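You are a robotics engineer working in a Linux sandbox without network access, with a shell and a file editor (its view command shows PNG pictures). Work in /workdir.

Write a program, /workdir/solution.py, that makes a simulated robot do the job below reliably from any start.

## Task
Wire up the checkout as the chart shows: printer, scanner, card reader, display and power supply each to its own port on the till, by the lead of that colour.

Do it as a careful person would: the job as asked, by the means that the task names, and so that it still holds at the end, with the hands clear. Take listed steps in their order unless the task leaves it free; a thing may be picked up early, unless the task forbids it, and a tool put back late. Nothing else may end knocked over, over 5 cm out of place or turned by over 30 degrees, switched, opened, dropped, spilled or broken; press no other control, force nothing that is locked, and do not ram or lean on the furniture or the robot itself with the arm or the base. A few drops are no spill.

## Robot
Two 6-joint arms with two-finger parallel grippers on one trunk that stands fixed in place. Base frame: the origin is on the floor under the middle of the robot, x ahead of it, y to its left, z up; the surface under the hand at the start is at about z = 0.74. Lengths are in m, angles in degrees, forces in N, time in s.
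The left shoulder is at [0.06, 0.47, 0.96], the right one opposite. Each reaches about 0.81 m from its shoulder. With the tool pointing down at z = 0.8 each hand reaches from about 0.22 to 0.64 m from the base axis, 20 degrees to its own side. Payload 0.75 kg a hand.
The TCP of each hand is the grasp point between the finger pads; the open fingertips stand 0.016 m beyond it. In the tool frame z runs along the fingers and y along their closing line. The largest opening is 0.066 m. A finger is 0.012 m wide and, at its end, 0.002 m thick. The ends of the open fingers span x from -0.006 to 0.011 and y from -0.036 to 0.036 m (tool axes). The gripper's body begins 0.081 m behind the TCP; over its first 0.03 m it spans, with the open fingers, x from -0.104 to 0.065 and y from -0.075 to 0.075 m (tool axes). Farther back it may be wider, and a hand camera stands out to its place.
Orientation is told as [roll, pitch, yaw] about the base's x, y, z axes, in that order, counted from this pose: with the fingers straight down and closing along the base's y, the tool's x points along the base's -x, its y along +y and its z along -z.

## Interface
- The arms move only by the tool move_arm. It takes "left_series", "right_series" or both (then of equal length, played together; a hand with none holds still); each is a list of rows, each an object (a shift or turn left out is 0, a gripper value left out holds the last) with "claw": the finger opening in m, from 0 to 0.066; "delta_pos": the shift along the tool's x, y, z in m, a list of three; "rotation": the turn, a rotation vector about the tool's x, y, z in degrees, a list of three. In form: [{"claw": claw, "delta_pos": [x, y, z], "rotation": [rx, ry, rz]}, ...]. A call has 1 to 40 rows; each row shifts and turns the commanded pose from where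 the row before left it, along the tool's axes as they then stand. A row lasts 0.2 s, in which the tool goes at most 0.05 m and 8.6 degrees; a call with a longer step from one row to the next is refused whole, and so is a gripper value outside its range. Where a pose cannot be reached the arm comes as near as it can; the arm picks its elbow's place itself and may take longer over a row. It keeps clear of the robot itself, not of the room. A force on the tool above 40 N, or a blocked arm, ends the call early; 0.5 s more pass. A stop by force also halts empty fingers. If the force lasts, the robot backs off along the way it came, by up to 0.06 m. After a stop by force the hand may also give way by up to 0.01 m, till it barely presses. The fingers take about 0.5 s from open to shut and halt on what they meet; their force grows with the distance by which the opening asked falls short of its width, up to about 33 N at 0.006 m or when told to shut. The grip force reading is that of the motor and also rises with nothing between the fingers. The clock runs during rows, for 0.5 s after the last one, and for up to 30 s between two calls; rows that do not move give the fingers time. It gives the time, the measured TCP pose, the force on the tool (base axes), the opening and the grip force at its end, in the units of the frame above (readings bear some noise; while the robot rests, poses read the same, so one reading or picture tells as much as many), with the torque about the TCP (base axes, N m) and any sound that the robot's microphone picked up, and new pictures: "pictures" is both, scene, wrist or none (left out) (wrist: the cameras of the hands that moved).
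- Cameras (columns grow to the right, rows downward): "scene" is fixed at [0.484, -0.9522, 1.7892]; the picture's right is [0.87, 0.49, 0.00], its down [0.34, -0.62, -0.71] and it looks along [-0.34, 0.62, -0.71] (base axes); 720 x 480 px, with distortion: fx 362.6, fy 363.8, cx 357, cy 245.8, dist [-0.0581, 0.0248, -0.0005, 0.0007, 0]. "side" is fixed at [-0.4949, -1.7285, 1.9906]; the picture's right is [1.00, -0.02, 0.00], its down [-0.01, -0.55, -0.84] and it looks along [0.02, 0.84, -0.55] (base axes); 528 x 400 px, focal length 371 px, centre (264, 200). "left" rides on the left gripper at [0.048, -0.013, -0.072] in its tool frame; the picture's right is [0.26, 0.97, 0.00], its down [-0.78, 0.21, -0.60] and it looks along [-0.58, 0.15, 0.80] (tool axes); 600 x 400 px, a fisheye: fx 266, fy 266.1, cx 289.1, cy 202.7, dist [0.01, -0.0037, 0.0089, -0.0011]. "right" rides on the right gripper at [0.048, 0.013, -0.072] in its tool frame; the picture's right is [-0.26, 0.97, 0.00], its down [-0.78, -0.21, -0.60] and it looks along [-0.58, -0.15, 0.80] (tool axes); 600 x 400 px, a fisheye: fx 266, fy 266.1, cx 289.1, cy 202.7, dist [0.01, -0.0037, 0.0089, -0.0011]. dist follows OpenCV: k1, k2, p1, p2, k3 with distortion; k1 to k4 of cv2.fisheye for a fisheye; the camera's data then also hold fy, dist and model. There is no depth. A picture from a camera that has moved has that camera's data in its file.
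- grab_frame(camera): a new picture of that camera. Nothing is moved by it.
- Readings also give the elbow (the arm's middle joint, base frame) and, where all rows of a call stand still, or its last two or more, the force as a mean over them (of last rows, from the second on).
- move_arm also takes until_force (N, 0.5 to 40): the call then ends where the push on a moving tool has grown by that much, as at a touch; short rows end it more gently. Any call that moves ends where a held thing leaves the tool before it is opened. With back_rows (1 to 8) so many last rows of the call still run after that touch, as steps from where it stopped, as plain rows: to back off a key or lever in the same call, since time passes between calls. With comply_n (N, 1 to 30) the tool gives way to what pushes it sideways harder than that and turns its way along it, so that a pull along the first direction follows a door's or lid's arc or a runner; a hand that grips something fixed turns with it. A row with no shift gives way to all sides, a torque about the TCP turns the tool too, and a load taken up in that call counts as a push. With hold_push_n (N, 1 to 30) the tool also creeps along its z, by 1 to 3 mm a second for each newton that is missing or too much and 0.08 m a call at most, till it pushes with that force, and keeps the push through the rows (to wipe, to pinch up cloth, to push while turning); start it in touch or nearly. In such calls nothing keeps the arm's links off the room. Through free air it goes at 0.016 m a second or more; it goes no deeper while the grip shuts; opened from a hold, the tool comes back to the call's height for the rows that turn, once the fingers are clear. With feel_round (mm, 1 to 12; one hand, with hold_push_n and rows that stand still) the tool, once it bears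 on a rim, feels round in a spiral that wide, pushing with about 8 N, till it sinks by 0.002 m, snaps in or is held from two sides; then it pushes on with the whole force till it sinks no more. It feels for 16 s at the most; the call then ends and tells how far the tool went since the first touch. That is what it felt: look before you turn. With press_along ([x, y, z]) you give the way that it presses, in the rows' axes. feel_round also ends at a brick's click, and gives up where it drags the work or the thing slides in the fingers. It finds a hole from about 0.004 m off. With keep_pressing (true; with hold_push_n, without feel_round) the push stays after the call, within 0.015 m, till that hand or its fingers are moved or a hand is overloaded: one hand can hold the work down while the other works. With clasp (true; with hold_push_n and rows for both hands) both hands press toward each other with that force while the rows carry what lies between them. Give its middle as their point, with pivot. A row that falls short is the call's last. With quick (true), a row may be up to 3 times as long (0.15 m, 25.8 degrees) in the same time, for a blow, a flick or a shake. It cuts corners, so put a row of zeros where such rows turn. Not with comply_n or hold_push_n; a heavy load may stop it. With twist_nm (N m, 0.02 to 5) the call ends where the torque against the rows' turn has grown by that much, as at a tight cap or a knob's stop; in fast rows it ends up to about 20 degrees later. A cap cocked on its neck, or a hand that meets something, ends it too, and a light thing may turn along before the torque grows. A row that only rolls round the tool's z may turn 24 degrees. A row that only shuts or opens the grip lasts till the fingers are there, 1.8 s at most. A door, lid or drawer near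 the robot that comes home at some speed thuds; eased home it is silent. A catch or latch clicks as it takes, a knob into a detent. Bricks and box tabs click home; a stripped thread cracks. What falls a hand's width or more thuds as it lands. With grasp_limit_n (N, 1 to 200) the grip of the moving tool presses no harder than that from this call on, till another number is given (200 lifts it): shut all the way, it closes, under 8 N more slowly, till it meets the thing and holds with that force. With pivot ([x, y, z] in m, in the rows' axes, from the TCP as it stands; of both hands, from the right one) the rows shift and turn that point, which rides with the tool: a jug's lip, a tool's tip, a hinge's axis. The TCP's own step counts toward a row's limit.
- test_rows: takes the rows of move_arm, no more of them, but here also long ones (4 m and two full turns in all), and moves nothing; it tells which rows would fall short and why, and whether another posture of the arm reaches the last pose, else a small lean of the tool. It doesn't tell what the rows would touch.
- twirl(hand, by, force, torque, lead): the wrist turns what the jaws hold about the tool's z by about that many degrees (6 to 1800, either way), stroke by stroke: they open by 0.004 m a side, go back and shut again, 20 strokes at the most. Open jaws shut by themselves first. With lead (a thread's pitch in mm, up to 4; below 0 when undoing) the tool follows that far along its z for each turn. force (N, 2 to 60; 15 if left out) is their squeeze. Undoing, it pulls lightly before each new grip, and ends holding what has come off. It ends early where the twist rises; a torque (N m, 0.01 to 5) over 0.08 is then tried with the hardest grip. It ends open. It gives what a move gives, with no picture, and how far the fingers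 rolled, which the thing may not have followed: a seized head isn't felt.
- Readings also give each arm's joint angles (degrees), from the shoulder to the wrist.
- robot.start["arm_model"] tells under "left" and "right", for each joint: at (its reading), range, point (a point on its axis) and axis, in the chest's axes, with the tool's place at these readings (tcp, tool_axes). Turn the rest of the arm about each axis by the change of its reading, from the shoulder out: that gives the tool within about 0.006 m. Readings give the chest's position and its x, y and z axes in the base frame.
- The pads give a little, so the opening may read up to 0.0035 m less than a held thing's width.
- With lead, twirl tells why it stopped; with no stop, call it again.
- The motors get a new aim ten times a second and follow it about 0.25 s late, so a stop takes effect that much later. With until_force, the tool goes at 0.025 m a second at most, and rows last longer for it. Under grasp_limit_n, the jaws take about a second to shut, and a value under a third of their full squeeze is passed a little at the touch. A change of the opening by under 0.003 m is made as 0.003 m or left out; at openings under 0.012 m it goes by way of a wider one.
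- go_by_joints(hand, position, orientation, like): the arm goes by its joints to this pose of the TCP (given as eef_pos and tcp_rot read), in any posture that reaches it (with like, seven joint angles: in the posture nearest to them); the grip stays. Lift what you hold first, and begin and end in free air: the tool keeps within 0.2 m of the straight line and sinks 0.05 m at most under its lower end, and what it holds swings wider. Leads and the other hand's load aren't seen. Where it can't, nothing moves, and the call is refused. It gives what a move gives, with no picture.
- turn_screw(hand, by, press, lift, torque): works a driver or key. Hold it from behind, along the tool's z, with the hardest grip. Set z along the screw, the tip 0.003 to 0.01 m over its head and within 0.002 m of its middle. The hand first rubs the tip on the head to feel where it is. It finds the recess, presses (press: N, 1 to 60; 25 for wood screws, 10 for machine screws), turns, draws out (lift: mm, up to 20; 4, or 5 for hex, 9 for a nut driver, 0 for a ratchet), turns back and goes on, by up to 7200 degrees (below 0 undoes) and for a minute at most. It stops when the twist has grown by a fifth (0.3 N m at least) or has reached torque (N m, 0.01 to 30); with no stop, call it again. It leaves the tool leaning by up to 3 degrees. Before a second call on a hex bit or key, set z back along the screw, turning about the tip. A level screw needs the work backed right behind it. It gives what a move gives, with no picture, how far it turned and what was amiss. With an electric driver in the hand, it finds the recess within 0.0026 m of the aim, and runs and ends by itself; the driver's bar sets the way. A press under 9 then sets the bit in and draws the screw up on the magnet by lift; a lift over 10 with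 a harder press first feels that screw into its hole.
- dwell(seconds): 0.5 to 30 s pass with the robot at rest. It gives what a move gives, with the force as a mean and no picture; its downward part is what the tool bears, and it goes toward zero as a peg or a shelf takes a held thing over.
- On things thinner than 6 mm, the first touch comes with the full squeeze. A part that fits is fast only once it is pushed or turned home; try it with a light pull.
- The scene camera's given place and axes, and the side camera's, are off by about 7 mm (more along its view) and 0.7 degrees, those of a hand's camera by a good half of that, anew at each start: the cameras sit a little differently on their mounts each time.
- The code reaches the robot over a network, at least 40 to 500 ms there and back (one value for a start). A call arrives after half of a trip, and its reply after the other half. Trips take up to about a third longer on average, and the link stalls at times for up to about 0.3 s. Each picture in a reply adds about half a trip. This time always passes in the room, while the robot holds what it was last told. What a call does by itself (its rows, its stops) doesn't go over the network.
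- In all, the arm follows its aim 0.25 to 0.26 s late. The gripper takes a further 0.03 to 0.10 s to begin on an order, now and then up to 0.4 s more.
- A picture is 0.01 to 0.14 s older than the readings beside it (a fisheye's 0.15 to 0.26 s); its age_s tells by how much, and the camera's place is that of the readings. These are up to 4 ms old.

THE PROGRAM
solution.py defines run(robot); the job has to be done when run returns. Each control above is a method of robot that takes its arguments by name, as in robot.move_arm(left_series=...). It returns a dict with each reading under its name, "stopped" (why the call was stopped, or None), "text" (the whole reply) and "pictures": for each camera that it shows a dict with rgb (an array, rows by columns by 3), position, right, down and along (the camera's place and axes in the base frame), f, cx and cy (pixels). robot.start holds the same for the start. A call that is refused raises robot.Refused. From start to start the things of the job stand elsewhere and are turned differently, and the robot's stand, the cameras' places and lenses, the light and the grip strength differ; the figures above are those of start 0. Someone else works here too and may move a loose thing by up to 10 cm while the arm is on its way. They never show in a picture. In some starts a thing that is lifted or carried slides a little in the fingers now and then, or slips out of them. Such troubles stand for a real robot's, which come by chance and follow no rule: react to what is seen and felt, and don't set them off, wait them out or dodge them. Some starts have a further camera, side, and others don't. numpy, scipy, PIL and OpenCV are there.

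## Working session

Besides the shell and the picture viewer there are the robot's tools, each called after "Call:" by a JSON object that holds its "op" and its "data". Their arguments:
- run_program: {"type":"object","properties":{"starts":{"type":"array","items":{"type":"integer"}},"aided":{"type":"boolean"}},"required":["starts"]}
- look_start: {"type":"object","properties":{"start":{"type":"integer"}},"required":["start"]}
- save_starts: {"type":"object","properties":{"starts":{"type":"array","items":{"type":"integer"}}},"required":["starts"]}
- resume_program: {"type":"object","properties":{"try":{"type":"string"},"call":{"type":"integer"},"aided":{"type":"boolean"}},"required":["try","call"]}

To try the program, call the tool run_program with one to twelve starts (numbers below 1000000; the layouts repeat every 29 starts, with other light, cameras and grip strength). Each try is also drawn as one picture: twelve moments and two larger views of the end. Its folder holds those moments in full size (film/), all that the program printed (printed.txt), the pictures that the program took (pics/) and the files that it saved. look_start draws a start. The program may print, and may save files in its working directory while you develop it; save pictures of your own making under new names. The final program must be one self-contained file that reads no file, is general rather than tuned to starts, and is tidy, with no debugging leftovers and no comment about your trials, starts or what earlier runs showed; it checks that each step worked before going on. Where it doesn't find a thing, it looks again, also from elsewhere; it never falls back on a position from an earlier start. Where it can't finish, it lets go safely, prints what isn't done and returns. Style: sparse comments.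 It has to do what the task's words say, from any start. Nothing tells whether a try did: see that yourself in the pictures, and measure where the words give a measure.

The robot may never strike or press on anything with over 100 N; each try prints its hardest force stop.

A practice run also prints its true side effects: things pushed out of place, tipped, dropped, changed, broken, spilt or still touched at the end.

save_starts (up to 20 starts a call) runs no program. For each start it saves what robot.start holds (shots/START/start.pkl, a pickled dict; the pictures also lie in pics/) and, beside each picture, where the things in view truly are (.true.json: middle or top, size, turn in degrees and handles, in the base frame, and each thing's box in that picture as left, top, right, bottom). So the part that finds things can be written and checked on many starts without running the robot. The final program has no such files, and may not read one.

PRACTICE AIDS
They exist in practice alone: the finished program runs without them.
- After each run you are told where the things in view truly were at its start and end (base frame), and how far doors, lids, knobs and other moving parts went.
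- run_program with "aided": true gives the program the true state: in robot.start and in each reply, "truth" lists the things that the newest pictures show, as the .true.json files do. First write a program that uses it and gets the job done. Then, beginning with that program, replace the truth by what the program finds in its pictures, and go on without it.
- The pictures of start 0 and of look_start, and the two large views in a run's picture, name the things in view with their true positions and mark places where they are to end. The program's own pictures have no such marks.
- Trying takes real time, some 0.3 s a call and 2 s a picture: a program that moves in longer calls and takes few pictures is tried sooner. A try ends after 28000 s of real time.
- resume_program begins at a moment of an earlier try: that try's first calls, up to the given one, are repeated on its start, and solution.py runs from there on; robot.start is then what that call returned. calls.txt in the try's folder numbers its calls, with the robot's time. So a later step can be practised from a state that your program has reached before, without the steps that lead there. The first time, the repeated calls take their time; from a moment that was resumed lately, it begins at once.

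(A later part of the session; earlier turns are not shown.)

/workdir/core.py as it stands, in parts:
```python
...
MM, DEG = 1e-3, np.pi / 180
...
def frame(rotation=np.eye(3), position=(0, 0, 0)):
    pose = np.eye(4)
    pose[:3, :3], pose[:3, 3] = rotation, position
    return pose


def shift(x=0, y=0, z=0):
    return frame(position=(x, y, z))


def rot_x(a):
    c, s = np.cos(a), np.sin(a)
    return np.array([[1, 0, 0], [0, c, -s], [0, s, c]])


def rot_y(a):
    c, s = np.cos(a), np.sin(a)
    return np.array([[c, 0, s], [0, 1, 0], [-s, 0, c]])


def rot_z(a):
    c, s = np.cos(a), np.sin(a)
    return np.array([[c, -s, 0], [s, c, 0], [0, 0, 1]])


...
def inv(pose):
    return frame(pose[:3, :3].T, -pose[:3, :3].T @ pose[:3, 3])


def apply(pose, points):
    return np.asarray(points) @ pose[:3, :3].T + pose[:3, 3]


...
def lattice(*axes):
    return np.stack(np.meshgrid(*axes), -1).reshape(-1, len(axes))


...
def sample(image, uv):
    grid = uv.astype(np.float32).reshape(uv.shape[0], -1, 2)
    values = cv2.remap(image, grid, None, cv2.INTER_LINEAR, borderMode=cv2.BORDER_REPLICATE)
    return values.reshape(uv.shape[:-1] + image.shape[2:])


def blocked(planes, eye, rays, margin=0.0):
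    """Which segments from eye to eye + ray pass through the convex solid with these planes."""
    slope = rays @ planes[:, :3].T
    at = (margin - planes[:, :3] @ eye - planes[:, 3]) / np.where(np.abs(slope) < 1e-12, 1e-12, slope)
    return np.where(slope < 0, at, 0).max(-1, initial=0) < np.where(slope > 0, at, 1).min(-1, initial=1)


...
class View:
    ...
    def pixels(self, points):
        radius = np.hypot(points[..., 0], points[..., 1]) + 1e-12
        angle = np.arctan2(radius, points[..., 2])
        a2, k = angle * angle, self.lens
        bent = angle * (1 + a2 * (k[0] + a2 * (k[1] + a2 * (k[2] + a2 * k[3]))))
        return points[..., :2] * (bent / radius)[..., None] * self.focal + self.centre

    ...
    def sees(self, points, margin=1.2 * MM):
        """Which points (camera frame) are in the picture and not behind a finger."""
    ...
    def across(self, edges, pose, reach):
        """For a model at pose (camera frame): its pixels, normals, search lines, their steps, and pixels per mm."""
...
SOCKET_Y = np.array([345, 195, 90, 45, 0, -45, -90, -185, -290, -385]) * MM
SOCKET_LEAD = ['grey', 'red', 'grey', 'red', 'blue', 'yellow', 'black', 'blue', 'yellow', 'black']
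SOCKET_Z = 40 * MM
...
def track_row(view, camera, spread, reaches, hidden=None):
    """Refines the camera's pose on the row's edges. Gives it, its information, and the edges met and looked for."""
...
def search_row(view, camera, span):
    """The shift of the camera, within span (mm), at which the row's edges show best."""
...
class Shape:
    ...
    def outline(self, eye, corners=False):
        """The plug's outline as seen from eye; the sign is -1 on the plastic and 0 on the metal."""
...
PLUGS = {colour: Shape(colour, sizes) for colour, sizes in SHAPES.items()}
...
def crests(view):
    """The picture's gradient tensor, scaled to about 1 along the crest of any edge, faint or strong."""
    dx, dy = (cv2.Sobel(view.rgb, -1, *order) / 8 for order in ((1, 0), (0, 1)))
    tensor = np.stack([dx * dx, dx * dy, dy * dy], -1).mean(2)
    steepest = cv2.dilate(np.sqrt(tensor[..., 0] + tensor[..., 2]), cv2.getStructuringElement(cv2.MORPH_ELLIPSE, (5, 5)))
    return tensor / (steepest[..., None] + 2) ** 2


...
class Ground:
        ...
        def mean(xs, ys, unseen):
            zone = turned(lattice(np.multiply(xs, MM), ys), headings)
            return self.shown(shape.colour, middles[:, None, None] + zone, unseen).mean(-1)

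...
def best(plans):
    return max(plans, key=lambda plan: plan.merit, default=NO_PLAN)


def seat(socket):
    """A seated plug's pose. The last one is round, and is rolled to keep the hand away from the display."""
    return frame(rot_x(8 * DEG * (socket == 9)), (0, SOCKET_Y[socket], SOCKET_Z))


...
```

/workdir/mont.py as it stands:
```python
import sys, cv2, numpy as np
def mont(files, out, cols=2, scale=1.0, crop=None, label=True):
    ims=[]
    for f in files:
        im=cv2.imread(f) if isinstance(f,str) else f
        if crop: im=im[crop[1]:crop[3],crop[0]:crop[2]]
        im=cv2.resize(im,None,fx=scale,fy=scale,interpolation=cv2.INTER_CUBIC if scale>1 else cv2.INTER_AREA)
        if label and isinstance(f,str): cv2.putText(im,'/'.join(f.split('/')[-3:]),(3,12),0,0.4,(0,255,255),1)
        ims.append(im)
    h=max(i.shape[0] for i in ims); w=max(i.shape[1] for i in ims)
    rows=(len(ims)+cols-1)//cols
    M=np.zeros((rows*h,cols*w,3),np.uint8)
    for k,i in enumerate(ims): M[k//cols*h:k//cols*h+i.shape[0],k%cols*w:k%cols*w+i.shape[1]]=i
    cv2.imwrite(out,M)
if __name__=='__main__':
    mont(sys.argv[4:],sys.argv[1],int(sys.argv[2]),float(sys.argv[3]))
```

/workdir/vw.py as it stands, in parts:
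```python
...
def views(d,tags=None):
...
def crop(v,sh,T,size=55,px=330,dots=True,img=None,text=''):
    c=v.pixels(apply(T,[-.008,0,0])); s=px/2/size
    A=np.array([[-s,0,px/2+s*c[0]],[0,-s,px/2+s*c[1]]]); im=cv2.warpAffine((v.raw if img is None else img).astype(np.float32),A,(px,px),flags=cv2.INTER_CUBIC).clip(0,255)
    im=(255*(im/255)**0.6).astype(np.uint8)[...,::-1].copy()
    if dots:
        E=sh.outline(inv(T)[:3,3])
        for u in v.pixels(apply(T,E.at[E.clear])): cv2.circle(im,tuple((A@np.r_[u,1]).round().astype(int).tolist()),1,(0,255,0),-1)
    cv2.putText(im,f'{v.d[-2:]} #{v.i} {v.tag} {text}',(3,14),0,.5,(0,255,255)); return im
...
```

```bash
cd /workdir && cat src/a_geom.py src/b_view.py src/c_row.py
```

```text
"""Wires up the checkout: each lead is found, taken by its plugs and pushed into its two sockets.

All places are kept in the frame of the row of devices: its origin is on the table below the till's
middle port, x goes into the devices, y to the left and z up. The hand cameras measure that frame.
"""
from collections import namedtuple
from itertools import combinations, product

import cv2
import numpy as np
from scipy.optimize import least_squares
from scipy.spatial import ConvexHull
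from scipy.spatial.transform import Rotation

MM, DEG = 1e-3, np.pi / 180
UNIT = np.array([MM] * 3 + [DEG] * 3)
DOWN = np.diag([-1.0, 1.0, -1.0])


# ---- Geometry ----

def frame(rotation=np.eye(3), position=(0, 0, 0)):
    pose = np.eye(4)
    pose[:3, :3], pose[:3, 3] = rotation, position
    return pose


def shift(x=0, y=0, z=0):
    return frame(position=(x, y, z))


def rot_x(a):
    c, s = np.cos(a), np.sin(a)
    return np.array([[1, 0, 0], [0, c, -s], [0, s, c]])


def rot_y(a):
    c, s = np.cos(a), np.sin(a)
    return np.array([[c, 0, s], [0, 1, 0], [-s, 0, c]])


def rot_z(a):
    c, s = np.cos(a), np.sin(a)
    return np.array([[c, -s, 0], [s, c, 0], [0, 0, 1]])


def twist(v):
    return frame(cv2.Rodrigues(np.array(v[3:6], float))[0], v[:3])


def untwist(pose):
    return np.r_[pose[:3, 3], Rotation.from_matrix(pose[:3, :3]).as_rotvec()]


def inv(pose):
    return frame(pose[:3, :3].T, -pose[:3, :3].T @ pose[:3, 3])


def apply(pose, points):
    return np.asarray(points) @ pose[:3, :3].T + pose[:3, 3]


def unit(v):
    return v / (np.linalg.norm(v, axis=-1, keepdims=True) + 1e-12)


def orthonormal(columns):
    u, _, vt = np.linalg.svd(np.array(columns, float).T)
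    return u @ vt


def hand_pose(position, pitch=0, yaw=0, lean=0):
    return frame(rot_z(yaw * DEG) @ rot_x(lean * DEG) @ rot_y(pitch * DEG) @ DOWN, position)


def hand_angles(pose):
    """The pitch, yaw and lean of hand_pose."""
    return Rotation.from_matrix(pose[:3, :3] @ DOWN).as_euler('ZXY', degrees=True)[[2, 0, 1]]


def heading(pose):
    return np.arctan2(pose[1, 0], pose[0, 0]) / DEG


def wrap(degrees):
    return (degrees + 180) % 360 - 180


def distance(a, b):
    return np.linalg.norm((a - b)[:3, 3])


def between(a, b, u):
    turn = untwist(inv(a) @ b) * [0, 0, 0, u, u, u]
    return frame((a @ twist(turn))[:3, :3], a[:3, 3] + u * (b[:3, 3] - a[:3, 3]))


def lattice(*axes):
    return np.stack(np.meshgrid(*axes), -1).reshape(-1, len(axes))


def linearise(f, n):
    r = f(np.zeros(n))
    return r, np.stack([(f(step) - r) / 1e-3 for step in np.eye(n) * 1e-3], 1)


# ---- Kinematics (base frame; side is +1 for the left arm, -1 for the right) ----

UPPER_ARM, FOREARM, HAND = np.array([0.0596, 0, 0.3]), 0.3, 0.1998
LIMITS = np.array([[-175, -104, 2, -175, -105, -175], [175, 70, 178, 175, 126, 175]]) * DEG


def chain(side, q):
    """The tool's pose, and a point on each joint's axis with the axis."""
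    shoulder = np.array([0.06, 0.47 * side, 0.96])
    r1 = rot_z(-side * q[0])
    r3 = r1 @ rot_y(q[1] + q[2])
    r4 = r3 @ rot_z(-side * q[3])
    r6 = r4 @ rot_y(q[4]) @ rot_z(-side * q[5])
    elbow = shoulder + r1 @ rot_y(q[1]) @ UPPER_ARM
    wrist = elbow + r3[:, 2] * FOREARM
    axes = [[0, 0, -side], r1[:, 1], r1[:, 1], -side * r3[:, 2], r4[:, 1], -side * r6[:, 2]]
    return frame(r6, wrist + r6[:, 2] * HAND), np.array([shoulder] * 2 + [elbow] + [wrist] * 3), np.array(axes)


def forward(side, q):
    return chain(side, q)[0]


def inverse(side, pose):
    """Joint angles for a pose; beyond its reach the arm is stretched toward it."""
    w = pose[:3, 3] - pose[:3, 2] * HAND - [0.06, 0.47 * side, 0.96]
    upper, bend = np.linalg.norm(UPPER_ARM), np.arctan2(UPPER_ARM[0], UPPER_ARM[2])
    elbow = np.arccos(np.clip((w @ w - upper ** 2 - FOREARM ** 2) / (2 * upper * FOREARM), -1, 1))
    azimuth = np.arctan2(w[1], w[0])
    q2 = np.arctan2(np.hypot(w[0], w[1]), w[2]) - bend
    q2 -= np.arctan2(FOREARM * np.sin(elbow), upper + FOREARM * np.cos(elbow))
    m = (rot_z(azimuth) @ rot_y(q2 + elbow + bend)).T @ pose[:3, :3]
    return np.array([-side * azimuth, q2, elbow + bend, -side * np.arctan2(m[1, 2], m[0, 2]),
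                     np.arccos(np.clip(m[2, 2], -1, 1)), -side * np.arctan2(m[2, 1], -m[2, 0])])


def jacobian(side, q, point):
    _, on_axis, axes = chain(side, q)
    return np.vstack([np.cross(axes, point - on_axis).T, axes.T])


def weight_torques(side, q):
    tool, on_axis, axes = chain(side, q)
    shoulder, elbow, wrist = on_axis[1:4]
    links = [(0.8, 0.3 * shoulder + 0.7 * elbow, 2), (0.7, 0.4 * elbow + 0.6 * wrist, 3),
             (0.65, wrist + 0.09 * tool[:3, 2] - 0.013 * tool[:3, 0], 6)]
    return sum(np.sum(np.cross(at - on_axis, [0, 0, -9.81 * mass]) * axes, 1) * (np.arange(6) < joints)
               for mass, at, joints in links)


# ---- Pictures ----

def sample(image, uv):
    grid = uv.astype(np.float32).reshape(uv.shape[0], -1, 2)
    values = cv2.remap(image, grid, None, cv2.INTER_LINEAR, borderMode=cv2.BORDER_REPLICATE)
    return values.reshape(uv.shape[:-1] + image.shape[2:])


def blocked(planes, eye, rays, margin=0.0):
    """Which segments from eye to eye + ray pass through the convex solid with these planes."""
    slope = rays @ planes[:, :3].T
    at = (margin - planes[:, :3] @ eye - planes[:, 3]) / np.where(np.abs(slope) < 1e-12, 1e-12, slope)
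    return np.where(slope < 0, at, 0).max(-1, initial=0) < np.where(slope > 0, at, 1).min(-1, initial=1)


# One finger in the tool frame (mm), with y counted from its pad.
BLADE = [(-0.65, 0, 15.3), (9, 0, 15.3), (8.6, 1.5, 16), (-0.65, 1.5, 15.3), (-26.1, 7, -54),
         (18, 21.8, -30), (18, 5, -30), (-24, 27, -54), (15, 7, -54)]
KNUCKLE = [(x, y, z) for y in (8, 29) for x, z in ((18, -32), (25, -39), (27, -50), (19, -90), (-24, -90), (-24, -52))]
FINGER = [ConvexHull(np.array(part) * MM).equations for part in (BLADE, KNUCKLE)]
FINGER_EDGES = [((-0.65, -0.09, 15.2), (-26.1, 6.98, -54), (-1, -1, 0), np.linspace(0.03, 0.9, 24)),
                ((-0.65, -0.09, 15.2), (11, 0.08, 15.47), (0, -1, 1), np.linspace(0.2, 0.8, 5)),
                ((8.6, 0.96, 17.5), (18, 21.75, -30), (1, 1, 1), np.linspace(0.04, 0.6, 16))]


def best_peak(rise, steps, reach, trust=1.0):
    """The place and height of each row's best peak, favouring the middle."""
    a, b, c = rise[:, :-2], rise[:, 1:-1], rise[:, 2:]
    height = ((b >= a) & (b >= c)) * b * trust
    pick = np.arange(len(rise)), np.argmax(height * np.exp(-0.5 * (steps / reach) ** 2), 1)
    a, b, c = a[pick], b[pick], c[pick]
    return steps[pick[1]] + 0.5 * np.clip(0.5 * (a - c) / np.minimum(a - 2 * b + c, -1e-6), -1, 1), height[pick]


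class Edges:
    """Points on edges, each with the edge's direction, its outward normal and the sign of its contrast."""

    def __init__(self, rows):
        self.at, self.along, self.out, self.sign = (np.array(column, float) for column in zip(*rows))


class View:
    """A hand camera's picture with the arm's state; camera is its pose in the row's frame."""

    def __init__(self, picture, arm):
        self.rgb = cv2.GaussianBlur(picture['rgb'].astype(np.float32), (0, 0), 0.7)
        self.grey, self.relative = self.rgb.mean(2), None
        self.focal = np.array([picture['f'], picture['fy']])
        self.centre = np.array([picture['cx'], picture['cy']])
        self.lens = picture['dist']
        self.arm, self.q, self.reading, self.opening = arm, arm.q, arm.reading, arm.opening
        self.camera = arm.pose() @ arm.mount

    def pixels(self, points):
        radius = np.hypot(points[..., 0], points[..., 1]) + 1e-12
        angle = np.arctan2(radius, points[..., 2])
        a2, k = angle * angle, self.lens
        bent = angle * (1 + a2 * (k[0] + a2 * (k[1] + a2 * (k[2] + a2 * k[3]))))
        return points[..., :2] * (bent / radius)[..., None] * self.focal + self.centre

    def framed(self, uv, margin=6):
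        inside = (uv > margin).all(-1) & (uv < np.array(self.grey.shape[::-1]) - 1 - margin).all(-1)
        return inside & (np.linalg.norm(uv - self.centre, axis=-1) < 290)

    def sees(self, points, margin=1.2 * MM):
        """Which points (camera frame) are in the picture and not behind a finger."""
        seen = self.framed(self.pixels(points))
        rays = points @ self.arm.mount[:3, :3].T
        for mirror in ([1, 1, 1], [1, -1, 1]):
            for part in FINGER:
                seen &= ~blocked(part, self.arm.mount[:3, 3] * mirror - [0, self.opening / 2, 0], rays * mirror, margin)
        return seen

    def across(self, edges, pose, reach):
        """For a model at pose (camera frame): its pixels, normals, search lines, their steps, and pixels per mm."""
        uv = self.pixels(apply(pose, edges.at))
        along = unit(self.pixels(apply(pose, edges.at + 1e-4 * edges.along)) - uv)
        normal = along[:, ::-1] * [1, -1]
        scale = np.sum(normal * (self.pixels(apply(pose, edges.at + MM * edges.out)) - uv), 1)
        normal *= np.sign(scale)[:, None]
        steps = np.arange(-reach, reach + 0.01, 0.5)
        grid = uv[:, None, None] + steps[:, None, None] * normal[:, None, None] + [[-1], [0], [1]] * along[:, None, None]
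        return uv, normal, grid, steps, np.abs(scale)

    def find_edges(self, edges, pose, reach):
        """Where the model's edges are found in the picture, their normals, strengths and pixels per mm."""
        uv, normal, grid, steps, scale = self.across(edges, pose, reach + 1)
        profile = sample(self.grey, grid).mean(2)
        offset, strength = best_peak((profile[:, 2:] - profile[:, :-2]) * edges.sign[:, None], steps[2:-2], reach)
        return uv + offset[:, None] * normal, normal, strength, scale

    def misfit(self, points, found, normal):
        return np.sum((self.pixels(points) - found) * normal, 1)


def robust_fit(residuals, x, spread, scale):
    """Gauss-Newton steps with Cauchy weights and a prior about zero. Gives x, the misfits and their information."""
    for _ in range(4):
        r, jac = linearise(lambda d: residuals(x + d), len(x))
        weighted = jac.T / (scale ** 2 + r ** 2)
        x = x - np.linalg.solve(weighted @ jac + np.diag(spread ** -2.0), weighted @ r + x / spread ** 2)
    return x, residuals(x), weighted @ jac


def fit_mount(views, guess):
    """The camera's true place on the hand, from the outlines of the fingers."""
    models = [Edges([((np.add(a, np.subtract(b, a) * u) * MM + [0, view.opening / 2, 0]) * mirror,
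                      unit(np.subtract(b, a)) * mirror, np.multiply(out, mirror), 1)
                     for mirror in ([1, 1, 1], [1, -1, 1]) for a, b, out, us in FINGER_EDGES for u in us])
              for view in views]
    x = np.zeros(6)
    for reach in (30, 20, 12, 8, 5, 3, 3):
        found = []
        for view, edges in zip(views, models):
            uv, normal, strength, _ = view.find_edges(edges, inv(guess @ twist(x * UNIT)), reach)
            far_side = (edges.at[:, 1] * guess[1, 3] > 0) & (edges.out[:, 0] <= 0) & (view.opening < 0.03)
            use = (strength > 8) & view.framed(uv) & ~far_side
            found.append((view, edges.at[use], uv[use], normal[use]))
        x, r, _ = robust_fit(lambda x: np.concatenate([view.misfit(apply(inv(guess @ twist(x * UNIT)), at), uv, normal)
                                                       for view, at, uv, normal in found]),
                             x, np.array([2.5, 2.5, 5, 0.3, 0.3, 0.3]), max(reach / 10, 0.3))
    return guess @ twist(x * UNIT), np.sum(np.abs(r) < 0.5) / sum(len(edges.at) for edges in models)


# ---- The row of devices ----

# The sockets from left to right (printer, scanner, the till's five, card reader, display, power supply),
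# each with the lead that the chart gives it.
SOCKET_Y = np.array([345, 195, 90, 45, 0, -45, -90, -185, -290, -385]) * MM
SOCKET_LEAD = ['grey', 'red', 'grey', 'red', 'blue', 'yellow', 'black', 'blue', 'yellow', 'black']
SOCKET_Z = 40 * MM
PALE_DEVICES = (0, 8)
HOLE = {'grey': (6.72, 2.88), 'red': (6.72, 2.88), 'blue': (6.62, 4.53), 'yellow': (7.63, 2.88), 'black': (3.06, 3.06)}
DARK_FEET = ((195, 33), (0, 118), (-185, 35), (-385, 28))


def row_edges():
    rows = []
    for k, y in enumerate(SOCKET_Y / MM):
        plate, (a, b) = 1 if k in PALE_DEVICES else -1, HOLE[SOCKET_LEAD[k]]
        for s in (1, -1):
            rows += [((0, y + u, 40.1 + 9.65 * s), (0, 1, 0), (0, 0, s), plate) for u in np.linspace(-12, 12, 7)]
            rows += [((0, y + 15.1 * s, 40 + u), (0, 0, 1), (0, s, 0), plate) for u in (-6, -2, 2, 6)]
            if a > b:
                rows += [((0, y + u * a, 40 + b * s), (0, 1, 0), (0, 0, s), 1) for u in (-0.45, 0, 0.45)]
                rows += [((0, y + a * s, 40), (0, 0, 1), (0, s, 0), 1)]
            else:
                rows += [((0, y + a * s * c, 40 + a * s * n), (0, -n, c), (0, s * c, s * n), 1)
                         for c, n in ((1, 0), (0.707, 0.707), (0, 1), (-0.707, 0.707))]
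    for y, half in DARK_FEET:
        rows += [((1.6, y + u, 1), (0, 1, 0), (0, 0, -1), 1) for u in np.linspace(6 - half, half - 6, half // 5)]
    return Edges([(np.array(at) * MM, *rest) for at, *rest in rows])


ROW = row_edges()


def track_row(view, camera, spread, reaches, hidden=None):
    """Refines the camera's pose on the row's edges. Gives it, its information, and the edges met and looked for."""
    x = np.zeros(6)
    for reach in reaches:
        to_camera = inv(camera @ twist(x * UNIT))
        uv, normal, strength, scale = view.find_edges(ROW, to_camera, reach)
        visible = view.sees(apply(to_camera, ROW.at)) & (scale > 0.55)
        if hidden:
            visible &= ~hidden(apply(to_camera, ROW.at))
        use = visible & (strength > 3)
        if use.sum() < 12:
            return camera, np.zeros((6, 6)), 0, max(visible.sum(), 1)
        x, r, information = robust_fit(
            lambda x: view.misfit(apply(inv(camera @ twist(x * UNIT)), ROW.at[use]), uv[use], normal[use]),
            x, spread, max(reach / 8, 0.25))
    return camera @ twist(x * UNIT), information, np.sum(np.abs(r) < 0.6), visible.sum()


def search_row(view, camera, span):
    """The shift of the camera, within span (mm), at which the row's edges show best."""
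    use = view.sees(apply(inv(camera), ROW.at))
    if use.sum() < 12:
        return camera
    axes = [np.arange(-s, s + 0.1, step) * MM for s, step in zip(span, (3, 1.5, 1.5))]
    shifts = np.stack(np.meshgrid(*axes), -1).reshape(-1, 1, 3)
    a, b = (sample(view.grey, view.pixels(apply(inv(camera), ROW.at[use] + s * ROW.out[use] - shifts)))
            for s in (1.3 * MM, -1.3 * MM))
    score = np.tanh((a - b) * ROW.sign[use] / (0.15 * (a + b) + 2)).sum(1)
    return shift(*shifts[score.argmax(), 0]) @ camera


def plate_peaks(view):
    """Likely socket plates: their (y, z) on the assumed front of the row, their pixels and their scores."""
    y, z = np.meshgrid(view.camera[1, 3] + 0.3 - np.arange(600) * MM, 0.12 - np.arange(170) * MM)
    points = apply(inv(view.camera), np.stack([0 * y, y, z], -1))
    uv = view.pixels(points)
    image = np.log(sample(view.grey, uv) + 8)
    best = np.full(image.shape, -1, np.float32)
    for size in (0.68, 0.76, 0.85, 0.95, 1.07, 1.2, 1.35, 1.5):
        a, b = int(21 * size), int(15 * size)
        u, v = np.abs(np.meshgrid(np.arange(-a, a + 1) / size, np.arange(-b, b + 1) / size))
        plate = cv2.GaussianBlur(((u < 15) & (v < 10)) - 0.7 * ((u < 5.5) & (v < 2.8)), (0, 0), 1)
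        padded = cv2.copyMakeBorder(image, b, b, a, a, cv2.BORDER_REPLICATE)
        best = np.maximum(best, cv2.matchTemplate(padded, plate.astype(np.float32), cv2.TM_CCOEFF_NORMED))
    window = np.ones((15, 25))
    best[cv2.erode(view.sees(points).astype(np.uint8), window) == 0] = -1
    i, j = np.nonzero((best == cv2.dilate(best, window)) & (best > 0.5))
    top = np.argsort(-best[i, j])[:14]
    i, j = i[top], j[top]
    return np.c_[y[i, j], z[i, j]], uv[i, j], best[i, j]


def lock_row(view):
    """The camera's pose from the plates in a picture of the till, when the row's place is only roughly known."""
    places, uv, scores = plate_peaks(view)
    places = places - [view.camera[1, 3], 0]
    matches = {}
    for three in combinations(np.argsort(-places[:, 0]), 3):
        y, z = places[list(three)].T
        gaps = -np.diff(y)
        if gaps.min() < 0.025 or gaps.max() > 0.075 or abs(z[1] - np.interp(-y[1], -y[::2], z[::2])) > 0.003:
            continue
        for first in (2, 3, 4):
            pairs = dict(zip(range(first, first + 3), three))
            for grown in (0.06, 0.11, 0.16):
                known, (y, z) = SOCKET_Y[list(pairs)], places[list(pairs.values())].T
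                terms = np.vstack([np.c_[known, np.ones(len(y)), -known * y], [0, 0, 0.0015]])
                h = np.linalg.lstsq(terms, np.r_[y, 0], rcond=None)[0]
                want_y = (h[0] * SOCKET_Y + h[1]) / (1 + h[2] * SOCKET_Y)
                want_z = np.c_[want_y, np.ones(10)] @ np.linalg.lstsq(np.c_[y, np.ones(len(y))], z, rcond=None)[0]
                for k in set(range(10)) - set(pairs) - set(PALE_DEVICES):
                    gap = np.abs(known - SOCKET_Y[k]).min()
                    off = np.hypot(places[:, 0] - want_y[k], 1.5 * (places[:, 1] - want_z[k]))
                    if gap < grown and off.min() < 0.003 + 0.1 * gap:
                        pairs[k] = off.argmin()
            matches[tuple(sorted(pairs.items()))] = scores[list(pairs.values())].sum()
    best = None, 0
    for pairs in sorted(matches, key=matches.get)[-3:]:
        sockets, peaks = np.array(pairs).T
        points = np.c_[0 * sockets, SOCKET_Y[sockets], SOCKET_Z + 0 * sockets]
        start = view.camera[:3, 3] * [1, 0, 1] + [0, np.mean(SOCKET_Y[sockets] - places[peaks, 0]), 0]

        def camera(x):
            return frame((twist(x) @ view.camera)[:3, :3], start + x[:3])

        fit = least_squares(lambda x: np.r_[(view.pixels(apply(inv(camera(x)), points)) - uv[peaks]).ravel(),
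                                            x / [0.05, 0.1, 0.008, 0.07, 0.06, 0.08]], np.zeros(6))
        pose, _, met, sought = track_row(view, camera(fit.x), np.array([15.0] * 3 + [4] * 3), (4, 3, 2))
        if met > max(best[1], 0.75 * sought, 110):
            best = pose, met
    return best[0]
```

```bash
cd /workdir && cat vw.py tr.py fs.py p1.py; ls runs | tail -30; df -h . | tail -1
```

```text
from core import *
import pickle,sys
from mont import mont
class FA: pass
_c={}
def load(d):
    if d not in _c: _c.clear(); _c[d]=pickle.load(open(d+'/log.pkl','rb')), pickle.load(open(d+'/trace.pkl','rb'))
    return _c[d]
def views(d,tags=None):
    L,T=load(d); cal=[t for t in T if t[0]=='cal'][0]; seated=set(); k=None
    for t in T:
        if t[0]=='plan': k=t[1]
        if t[0]=='seated': seated=seated|{t[1]}
        if t[0]!='view' or (tags and t[1] not in tags): continue
        _,tag,name,i,cam,op,*more=t
        a=FA(); a.mount=cal[2][name=='right'][2]; a.q=a.reading=None; a.opening=op; a.pose=lambda:np.eye(4); a.row=cal[1]; a.name=name
        v=View(L[i][2]['pictures'][name],a); v.raw=L[i][2]['pictures'][name]['rgb']; v.camera=cam; v.tag=tag; v.more=more; v.i=i; v.k=k; v.seated=seated; v.truth=L[i][2].get('truth',[]); v.d=d
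        yield v
def truth(v,c):
    out=[]
    for t in v.truth:
        if t['name']==c+' plug':
            p=inv(v.arm.row)@frame(rot_z((t['yaw']+90)*DEG)@rot_y((90-t['tilt'])*DEG),t['centre'])@shift(t['size'][2]/2-PLUGS[c].nose); out.append(p)
    return out
def full(v,marks=(),scale=1):
    im=(255*(v.raw[...,::-1]/255)**.7).astype(np.uint8).copy()
    for sh,p,col in marks:
        T=inv(v.camera)@p; E=sh.outline(inv(T)[:3,3])
        for u in v.pixels(apply(T,E.at[E.clear])): cv2.circle(im,tuple(u.round().astype(int).tolist()),0,col,-1)
    im=cv2.resize(im[::-1,::-1],None,fx=scale,fy=scale,interpolation=cv2.INTER_AREA); cv2.putText(im,f'{v.d[-2:]} #{v.i} {v.tag} {v.arm.name[0]}',(3,14),0,.5,(0,255,255)); return im
def crop(v,sh,T,size=55,px=330,dots=True,img=None,text=''):
    c=v.pixels(apply(T,[-.008,0,0])); s=px/2/size
    A=np.array([[-s,0,px/2+s*c[0]],[0,-s,px/2+s*c[1]]]); im=cv2.warpAffine((v.raw if img is None else img).astype(np.float32),A,(px,px),flags=cv2.INTER_CUBIC).clip(0,255)
    im=(255*(im/255)**0.6).astype(np.uint8)[...,::-1].copy()
    if dots:
        E=sh.outline(inv(T)[:3,3])
        for u in v.pixels(apply(T,E.at[E.clear])): cv2.circle(im,tuple((A@np.r_[u,1]).round().astype(int).tolist()),1,(0,255,0),-1)
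    cv2.putText(im,f'{v.d[-2:]} #{v.i} {v.tag} {text}',(3,14),0,.5,(0,255,255)); return im
if __name__=='__main__':
    d,a,b,tags,cols=sys.argv[1:6]; sc=float(sys.argv[6]) if len(sys.argv)>6 else 1
    mont([full(v,scale=sc) for v in views(d,tags.split(',') if tags!='-' else None) if int(a)<=v.i<=int(b)],'v/a.png',int(cols))
from core import *
import pickle,sys,re,os
np.set_printoptions(precision=1,suppress=True,linewidth=250)
def load(d): return pickle.load(open(d+'/log.pkl','rb')), pickle.load(open(d+'/trace.pkl','rb'))
def RL(p): r=roll_of(PLUGS['red'],p); return f'r{r:.0f}' if abs(r)>9 else ''
def P(p): return f'({p[0,3]*1000:.0f},{p[1,3]*1000:.0f},{heading(p):.0f}{RL(p)})'
def H(h): return f'{h[0]},{h[1]:.0f}'+(',T' if h[2] else '')+(f',a{h[3]*1000:.0f}' if len(h)>3 and h[3] else '')
def short(s):
    for k,v in (('does not lie','moved'),('get down','high'),('cannot be taken','cannot'),('between the fingers','noshow'),('do not hold','grip'),('in the fingers','inhand'),('not go in','NOTIN'),('halfway','HALF'),('in reach','noreach'),('blocked','blocked'),('is caught','CAUGHT'),('force on the tool','force'),('left the','slipped'),('leaves','slipped')):
        if k in s: return ('r:' if s.startswith('recover') else '')+(v if 'shifted' not in s else 'shifted')
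    return s[:90]
if __name__=='__main__':
  show=sys.argv[1]
  for d in sys.argv[2:]:
    d,*rng=d.split(':'); a,b=map(int,rng) if rng else (0,99999)
    T=pickle.load(open(d+'/trace.pkl','rb')); line=''; i=0; kind=''; lo=9; print('\n=====',d,[t for t in T if t[0]=='cal'][0][1][:3,3]*1000,[t[2] for t in T if t[:2]==('info','order')],end=' ')
    for t in T:
        if t[0]=='view': i=t[3]
        if t[0]=='step': i=t[2]
        if not a<=i<=b: continue
        w=''
        if t[0]=='plan':
            kind='' if t[7] is None else ('haul' if len(t)>9 and len(t[9])==4 else 'tug') if t[6]=='cable' else 'rel'
            w=(f'\n#{t[8]} {kind}{t[1]} {t[3][0]}{H(t[2])} {t[4]:.1f} {P(t[5])}'+(f'->{t[7][:2,3]*1000}{hand_angles(t[7])[1]:.0f}' if kind else '') if 'v' in show else f'| #{t[8]} {kind}{t[1]}{"S" if on_its_side(t[5]) else ""}')
        if t[0]=='replan': w=(f'>{t[2][0]}{H(t[1])} {t[3]:.1f} {P(t[4])}' if 'v' in show else RL(t[4]))+('' if (t[5] is None)==(kind=='') else ' REL' if kind=='' else ' DIR')
        if t[0]=='view' and t[1]=='close' and 'c' in show: w=f'c{t[8]:.2f}'
        if t[0]=='grasp' and 'g' in show: w=f'g{t[1][:3]}{"C" if t[2] else ""}'
        if t[0]=='opening' and ('o' in show or abs(t[1]-t[2]+.001)>.0009 and abs(t[1]-lo)>.0005): w=f'o{(t[1]-t[2])*1000:.1f}'
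        if t[0]=='opening': lo=t[1]
        if t[0]=='plan': lo=9
        if t[0]=='align' and 'h' in show: w=f'A{t[1][:3]}{t[2]}/{t[3]}'
        if t[0]=='view' and t[1]=='hand' and 'h' in show: w=f'H{t[8]:.0f}'
        if t[0]=='view' and t[1]=='stuck': w='x'+(f'#{i}' if 'v' in show else '')
        if t[0]=='trouble': w=short(t[2])
        if t[0]=='seated': w='OK'
        if t[0]=='info' and t[1]!='order': w=short(str(t[1:]))
        if t[0]=='step' and t[1] in show:
            e=t[4]; w=f'{t[1]}{e[0]:.1f},{e[1]:.1f},{e[2]:.1f}'+(f'({t[5][0]:.0f},{t[5][1]:.0f},{t[5][2]:.0f}|{np.linalg.norm(t[3]):.0f})'+('!' if 'snap' in t[7] else '') if t[1]=='p' else '')
        if w: print(w,end=' ')
import pickle,sys,glob,numpy as np
from core import *
np.set_printoptions(precision=0,suppress=True,linewidth=200)
for d in sorted(sum((glob.glob(a) for a in sys.argv[1:]),[])):
    L=pickle.load(open(d+'/log.pkl','rb')); T=pickle.load(open(d+'/trace.pkl','rb'))
    row=[t for t in T if t[0]=='cal'][0][1]
    for i,(n,k,o) in enumerate(L):
        h=str(o.get('heard'))
        if o.get('stopped') or ('thud' in h or 'pop' in h or 'crack' in h):
            name='left' if 'left_series' in k or k.get('hand')=='left' else 'right'
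            turn=Rotation.from_euler('xyz',o[name+'_tcp_rot'],degrees=True).as_matrix(); p=inv(row)@frame(turn@DOWN,o[name+'_eef_pos'])
            print(d[-7:],i,n[:4],name[0],len(k.get(name+'_series',[])),'p',p[:3,3]*1000,hand_angles(p),'q',np.array(o[name+'_joint angles']),'F',np.array(o[name+'_wrist_force']),f"o{o[name+'_opening']*1000:.1f}",h,(str(o['stopped']).split('): ')[0][11:18]+' '+str(o['stopped']).split('): ',1)[-1][:50]) if o.get('stopped') else '')
import pickle,sys,glob,numpy as np
from core import *
rows=[]
for d in sorted(sum((glob.glob(a) for a in sys.argv[1:]),[])):
    T=pickle.load(open(d+'/trace.pkl','rb')); cur=[]; H=[]
    for t in T:
        if t[0]=='plan': k=t[1]; arm=t[3][0]
        if t[0]=='replan': arm=t[2][0]; pitch=t[1][0]
        if t[0]=='view' and t[1]=='hand': H.append(t[8])
        if t[0]=='step' and t[1]=='p': cur.append((t[5][0],*t[4]))
        if t[0]=='seated' or (t[0]=='view' and t[1]=='stuck'):
            rows.append((k,d[-3:],arm,pitch,t[0]=='seated',np.array(cur),H[-2:])); cur=[]
for k,d,arm,pitch,ok,c,H in sorted(rows,key=lambda r:(SOCKET_LEAD[r[0]],r[0],not r[4])):
    if not len(c): print(k,d,ok,'-'); continue
    print(k,d,arm,pitch,'ok' if ok else 'XX',f'H{H[0]:.0f},{H[1]:.0f}',' '.join(f'{x:.1f}' for x in c[:,1]),f'|y{c[np.abs(c[:,2]).argmax(),2]:.1f} z{c[:,3].min():.1f},{c[:,3].max():.1f}')
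016_start61
016_start62
016_start63
016_start64
016_start65
016_start66
017_start67
017_start68
017_start69
017_start70
017_start71
017_start73
017_start74
017_start79
017_start85
017_start87
017_start90
017_start92
018_start100
018_start101
018_start102
018_start103
018_start111
018_start93
018_start94
018_start95
018_start96
018_start97
018_start98
018_start99
/dev/vda        252G   13G   69G  16% /
```

```bash
cd /workdir && python vw.py runs/018_start99 0 99999 check 3 0.9
```

```text
(no output)
```

View /workdir/v/a.png

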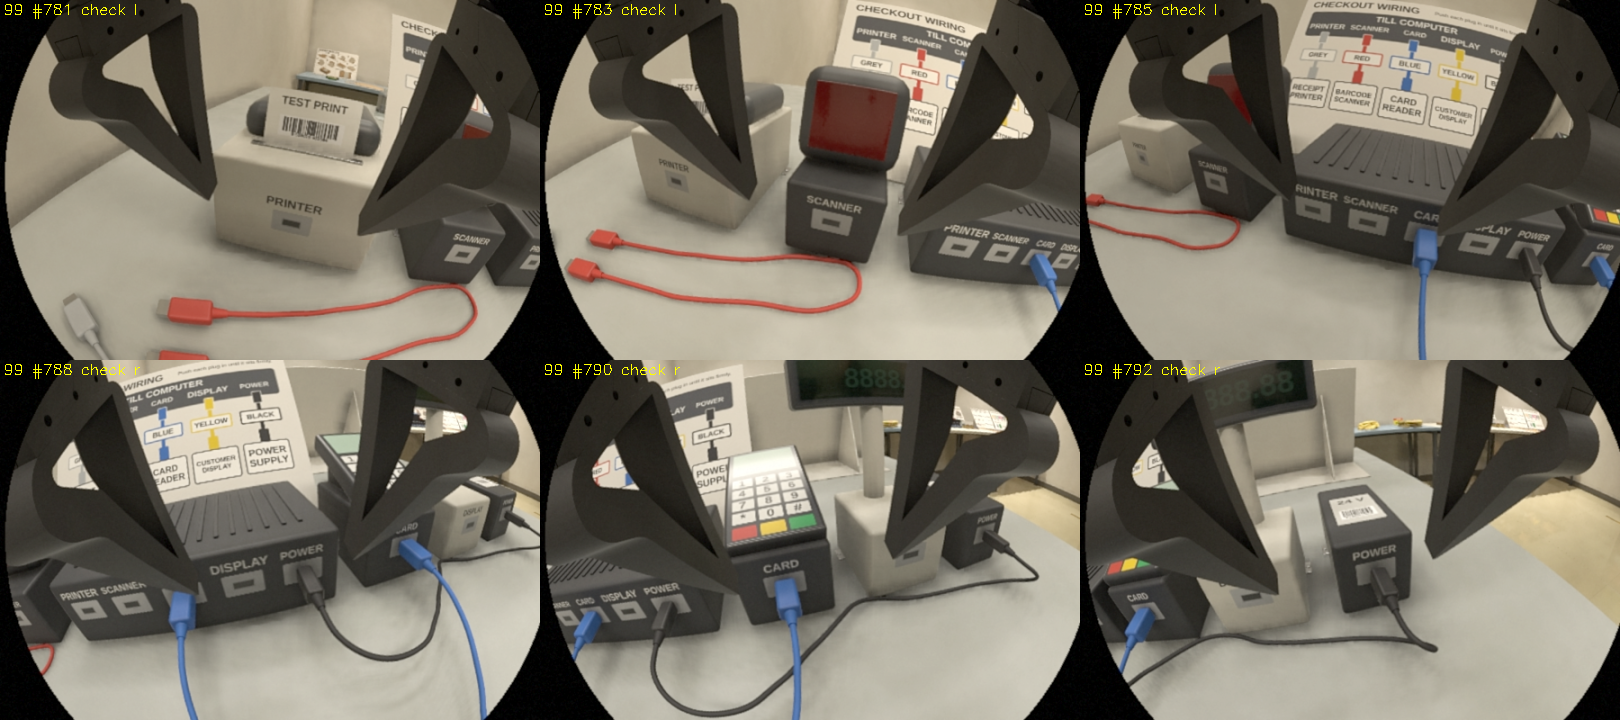

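```bash
cd /workdir && cat > sk1.py <<'EOF'
from vw import *
import glob
def align(view, seated):
    plugs=[(PLUGS[SOCKET_LEAD[k]], inv(view.camera) @ seat(k)) for k in seated]
    def hidden(points):
        return np.any([blocked(shape.whole, inv(pose)[:3, 3], points @ pose[:3, :3]) for shape, pose in plugs], 0) if plugs else np.zeros(len(points),bool)
    camera=search_row(view,view.camera,(6,6,6))
    camera,_,met,sought=track_row(view,camera,np.array([1.5]*3+[.3]*3),(4,3,2),hidden)
    if met>.65*sought: view.camera=camera
    return met,sought
def scores(view,crest,shape,pose,shifts):
    edges = shape.outline(inv(pose)[:3, 3], True)
    use = edges.clear & view.sees(apply(pose, edges.at), 0) & (edges.sign<0)
    if use.sum()<10: return np.zeros(len(shifts)),0
    u, v = view.across(edges, pose, 1)[1][use].T
    tensor = sample(crest, view.pixels(apply(pose, edges.at[use]) + shifts[:, None]))
    return np.mean(np.sqrt(np.sum(tensor * np.c_[u * u, 2 * u * v, v * v], -1).clip(0, 1)), 1),use.sum()
def look(view,k):
    shape=PLUGS[SOCKET_LEAD[k]]; crest=crests(view); best=(0,None,None,0)
    moves=lattice(np.arange(-9,2.1,.5),np.arange(-1,1.1,.5),np.arange(-1,1.1,1))*MM
    for dip,yaw,roll in product((0,-5,-10),(0,-4,4),(0,) if not shape.round else (-30,-15,0,15,30,45)):
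        pose=frame(rot_z(yaw*DEG)@rot_y(dip*DEG)@rot_x(roll*DEG),(0,SOCKET_Y[k],SOCKET_Z))
        s,n=scores(view,crest,shape,inv(view.camera)@pose,moves@view.camera[:3,:3])
        if s.max()>best[0]: best=s.max(),moves[s.argmax()]/MM,(dip,yaw,roll),n,shift(*moves[s.argmax()])@pose
    return best
if __name__=='__main__':
    for d in sorted(glob.glob('runs/018*')):
        print(d[-3:],end=' ')
        for v in views(d,['check']):
            m=align(v,v.seated)
            y=(v.camera@inv(v.arm.mount))[1,3]
            for k in range(10):
                if abs(SOCKET_Y[k]-y)<0.035:
                    b=look(v,k); print(f'{k}{"S" if k in v.seated else "-"} {b[0]:.2f} {b[1][0]:.1f} n{b[3]}',end=' | ')
        print()
EOF
time python sk1.py
```

```text
100 0S 0.71 0.5 n62 | 1S 0.79 1.5 n62 | 3S 0.79 0.0 n62 | 5S 0.81 1.0 n64 | 6S 0.49 0.0 n58 | 7S 0.74 1.0 n61 | 9S 0.53 -1.0 n58 | 
101 0S 0.73 1.0 n62 | 1S 0.77 0.0 n63 | 3S 0.77 1.0 n63 | 5S 0.81 1.5 n64 | 6S 0.49 -3.5 n58 | 7S 0.74 1.5 n61 | 9S 0.55 0.5 n59 | 
102 0S 0.68 2.0 n62 | 1S 0.74 -1.5 n64 | 3S 0.76 0.0 n62 | 5S 0.79 1.0 n63 | 6S 0.53 2.0 n60 | 7S 0.72 1.0 n61 | 9S 0.60 -1.0 n58 | 
103 0S 0.71 0.5 n64 | 1S 0.77 1.0 n63 | 3S 0.76 1.0 n62 | 5S 0.78 0.5 n64 | 6S 0.51 1.0 n57 | 7S 0.69 1.0 n61 | 9S 0.57 2.0 n61 | 
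111 0S 0.75 1.0 n63 | 1S 0.77 1.0 n63 | 3S 0.77 1.0 n63 | 5S 0.79 1.0 n63 | 6S 0.54 0.5 n59 | 7S 0.71 1.0 n61 | 9S 0.58 -1.0 n58 | 
t93 0S 0.70 1.0 n62 | 1S 0.75 0.0 n62 | 3S 0.78 -0.5 n62 | 5S 0.79 1.0 n64 | 6S 0.48 0.0 n58 | 7S 0.71 1.0 n61 | 9S 0.54 -1.0 n58 | 
t94 0S 0.73 1.0 n63 | 1S 0.77 1.5 n62 | 3S 0.78 0.5 n62 | 5S 0.80 1.0 n64 | 6S 0.55 0.5 n58 | 7S 0.74 -0.5 n61 | 9S 0.66 -1.5 n58 | 
t95 0S 0.73 2.0 n62 | 1S 0.76 2.0 n63 | 3S 0.77 1.0 n63 | 5S 0.77 1.0 n64 | 6S 0.49 1.0 n58 | 7- 0.33 1.0 n61 | 9S 0.58 0.0 n58 | 
t96 0S 0.74 -1.0 n62 | 1S 0.77 -1.0 n62 | 3S 0.79 0.0 n62 | 5S 0.81 1.0 n63 | 6S 0.46 0.5 n58 | 7S 0.72 -0.5 n61 | 9S 0.52 2.0 n58 | 
t97 0S 0.73 -1.0 n62 | 1S 0.74 0.0 n64 | 3S 0.78 0.0 n62 | 5S 0.82 -1.5 n64 | 6S 0.49 1.0 n60 | 7S 0.69 -1.0 n62 | 9S 0.51 2.0 n59 | 
t98 0S 0.71 1.0 n62 | 1S 0.77 1.0 n63 | 3S 0.76 0.0 n63 | 5S 0.78 1.0 n64 | 6S 0.48 0.5 n60 | 7S 0.72 1.0 n62 | 9S 0.56 -0.5 n59 | 
t99 0- 0.29 0.5 n63 | 1- 0.27 1.5 n64 | 3- 0.27 1.5 n64 | 5- 0.24 -2.5 n64 | 6S 0.55 0.5 n59 | 7S 0.73 -0.5 n61 | 9S 0.57 -3.0 n58 | 
real	0m14.418s
user	0m13.343s
sys	0m1.157s
```

```bash
cd /workdir && cat > sk2.py <<'EOF'
from sk1 import *
def look(view,k):
    shape=PLUGS[SOCKET_LEAD[k]]; crest=crests(view); best=(0,None,None,0)
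    moves=lattice(np.arange(-9,1.1,.5),np.arange(-.5,.6,.5),[0])*MM
    for dip,yaw,roll in product((0,-2,-4,-8),(0,-2,2,-5,5),(0,) if not shape.round else (-30,-15,0,15,30,45)):
        pose=frame(rot_z(yaw*DEG)@rot_y(dip*DEG)@rot_x(roll*DEG),(0,SOCKET_Y[k],SOCKET_Z))
        s,n=scores(view,crest,shape,inv(view.camera)@pose,moves@view.camera[:3,:3])
        if s.max()>best[0]: best=s.max(),moves[s.argmax()]/MM,(dip,yaw,roll),n,shift(*moves[s.argmax()])@pose
    return best
ims=[]
for d in sorted(glob.glob('runs/018*')):
    print(d[-3:],end=' ')
    for v in views(d,['check']):
        m=align(v,v.seated)
        y=(v.camera@inv(v.arm.mount))[1,3]
        for k in range(10):
            if abs(SOCKET_Y[k]-y)<0.035:
                b=look(v,k); print(f'{k}{"S" if k in v.seated else "-"} {b[0]:.2f} {b[1][0]:.1f} {b[2][0]},{b[2][1]} {m[0]/m[1]:.1f}',end=' | ')
                if d[-2:] in('01','99','96'): ims.append(crop(v,PLUGS[SOCKET_LEAD[k]],inv(v.camera)@b[4],size=40,px=230))
    print()
mont(ims,'v/a.png',7)
EOF
time python sk2.py
```

```text
100 0S 0.71 0.5 0,0 1.0 | 1S 0.78 0.5 0,0 1.0 | 3S 0.79 0.0 0,0 1.0 | 5S 0.79 0.0 0,0 1.0 | 6S 0.49 -1.5 0,2 1.0 | 7S 0.74 -0.5 0,0 1.0 | 9S 0.53 -1.5 -2,0 1.0 | 
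101 0S 0.72 -0.5 0,0 1.0 | 1S 0.77 0.0 0,0 1.0 | 3S 0.76 0.5 -2,0 1.0 | 5S 0.80 0.0 0,0 1.0 | 6S 0.49 -2.5 0,0 1.0 | 7S 0.74 0.0 0,0 1.0 | 9S 0.55 0.5 -2,0 1.0 | 
102 0S 0.69 0.5 0,2 1.0 | 1S 0.74 -0.5 0,5 1.0 | 3S 0.76 0.0 0,0 1.0 | 5S 0.78 0.0 0,2 1.0 | 6S 0.54 -0.5 -4,2 1.0 | 7S 0.72 0.0 0,-2 1.0 | 9S 0.60 0.5 0,0 1.0 | 
103 0S 0.70 -0.5 0,5 1.0 | 1S 0.76 0.0 0,0 1.0 | 3S 0.76 1.0 0,0 1.0 | 5S 0.80 -0.5 0,2 1.0 | 6S 0.51 1.0 -4,2 1.0 | 7S 0.71 0.0 0,2 1.0 | 9S 0.58 -1.0 0,-2 1.0 | 
111 0S 0.74 0.0 0,0 1.0 | 1S 0.77 0.0 -2,0 1.0 | 3S 0.77 0.0 0,0 1.0 | 5S 0.80 0.0 0,2 1.0 | 6S 0.51 -0.5 -2,5 1.0 | 7S 0.73 0.0 0,-2 1.0 | 9S 0.58 1.0 -4,2 1.0 | 
t93 0S 0.68 0.0 0,0 1.0 | 1S 0.75 0.5 -2,2 1.0 | 3S 0.78 -0.5 0,0 1.0 | 5S 0.77 0.0 0,0 1.0 | 6S 0.48 -0.5 -4,2 1.0 | 7S 0.71 0.0 0,0 1.0 | 9S 0.53 1.0 -2,0 1.0 | 
t94 0S 0.73 0.0 0,0 1.0 | 1S 0.76 0.5 -2,0 1.0 | 3S 0.78 0.5 0,0 1.0 | 5S 0.79 0.0 0,2 1.0 | 6S 0.55 1.0 -4,2 1.0 | 7S 0.75 -0.5 0,-2 1.0 | 9S 0.66 0.5 -4,0 1.0 | 
t95 0S 0.75 0.0 0,2 1.0 | 1S 0.78 0.0 0,2 1.0 | 3S 0.78 0.0 0,-2 1.0 | 5S 0.78 0.0 0,2 1.0 | 6S 0.48 -0.5 0,0 1.0 | 7- 0.33 -0.5 0,0 1.0 | 9S 0.58 0.0 0,0 1.0 | 
t96 0S 0.73 0.0 0,0 1.0 | 1S 0.77 0.0 0,2 1.0 | 3S 0.79 0.0 0,0 1.0 | 5S 0.81 -0.5 0,0 1.0 | 6S 0.46 -0.5 0,2 1.0 | 7S 0.74 -0.5 0,-2 1.0 | 9S 0.51 1.0 -8,2 1.0 | 
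t97 0S 0.72 0.5 0,0 1.0 | 1S 0.76 0.0 0,2 0.9 | 3S 0.78 0.0 0,0 0.9 | 5S 0.81 -1.5 0,5 1.0 | 6S 0.49 1.0 -4,2 1.0 | 7S 0.72 -1.0 0,-2 1.0 | 9S 0.51 1.0 0,-2 1.0 | 
t98 0S 0.71 0.0 0,2 1.0 | 1S 0.77 0.0 0,0 1.0 | 3S 0.76 0.0 0,0 1.0 | 5S 0.82 0.0 0,2 1.0 | 6S 0.48 -1.5 0,2 1.0 | 7S 0.72 -0.5 0,0 1.0 | 9S 0.56 -0.5 0,-2 1.0 | 
t99 0- 0.27 -0.5 0,-5 1.0 | 1- 0.27 0.0 -8,-5 1.0 | 3- 0.26 -1.0 0,-2 1.0 | 5- 0.23 -8.5 0,2 1.0 | 6S 0.55 0.5 -4,0 1.0 | 7S 0.73 -0.5 0,0 1.0 | 9S 0.58 -1.5 -2,0 1.0 | 
real	0m16.219s
user	0m15.863s
sys	0m0.528s
```

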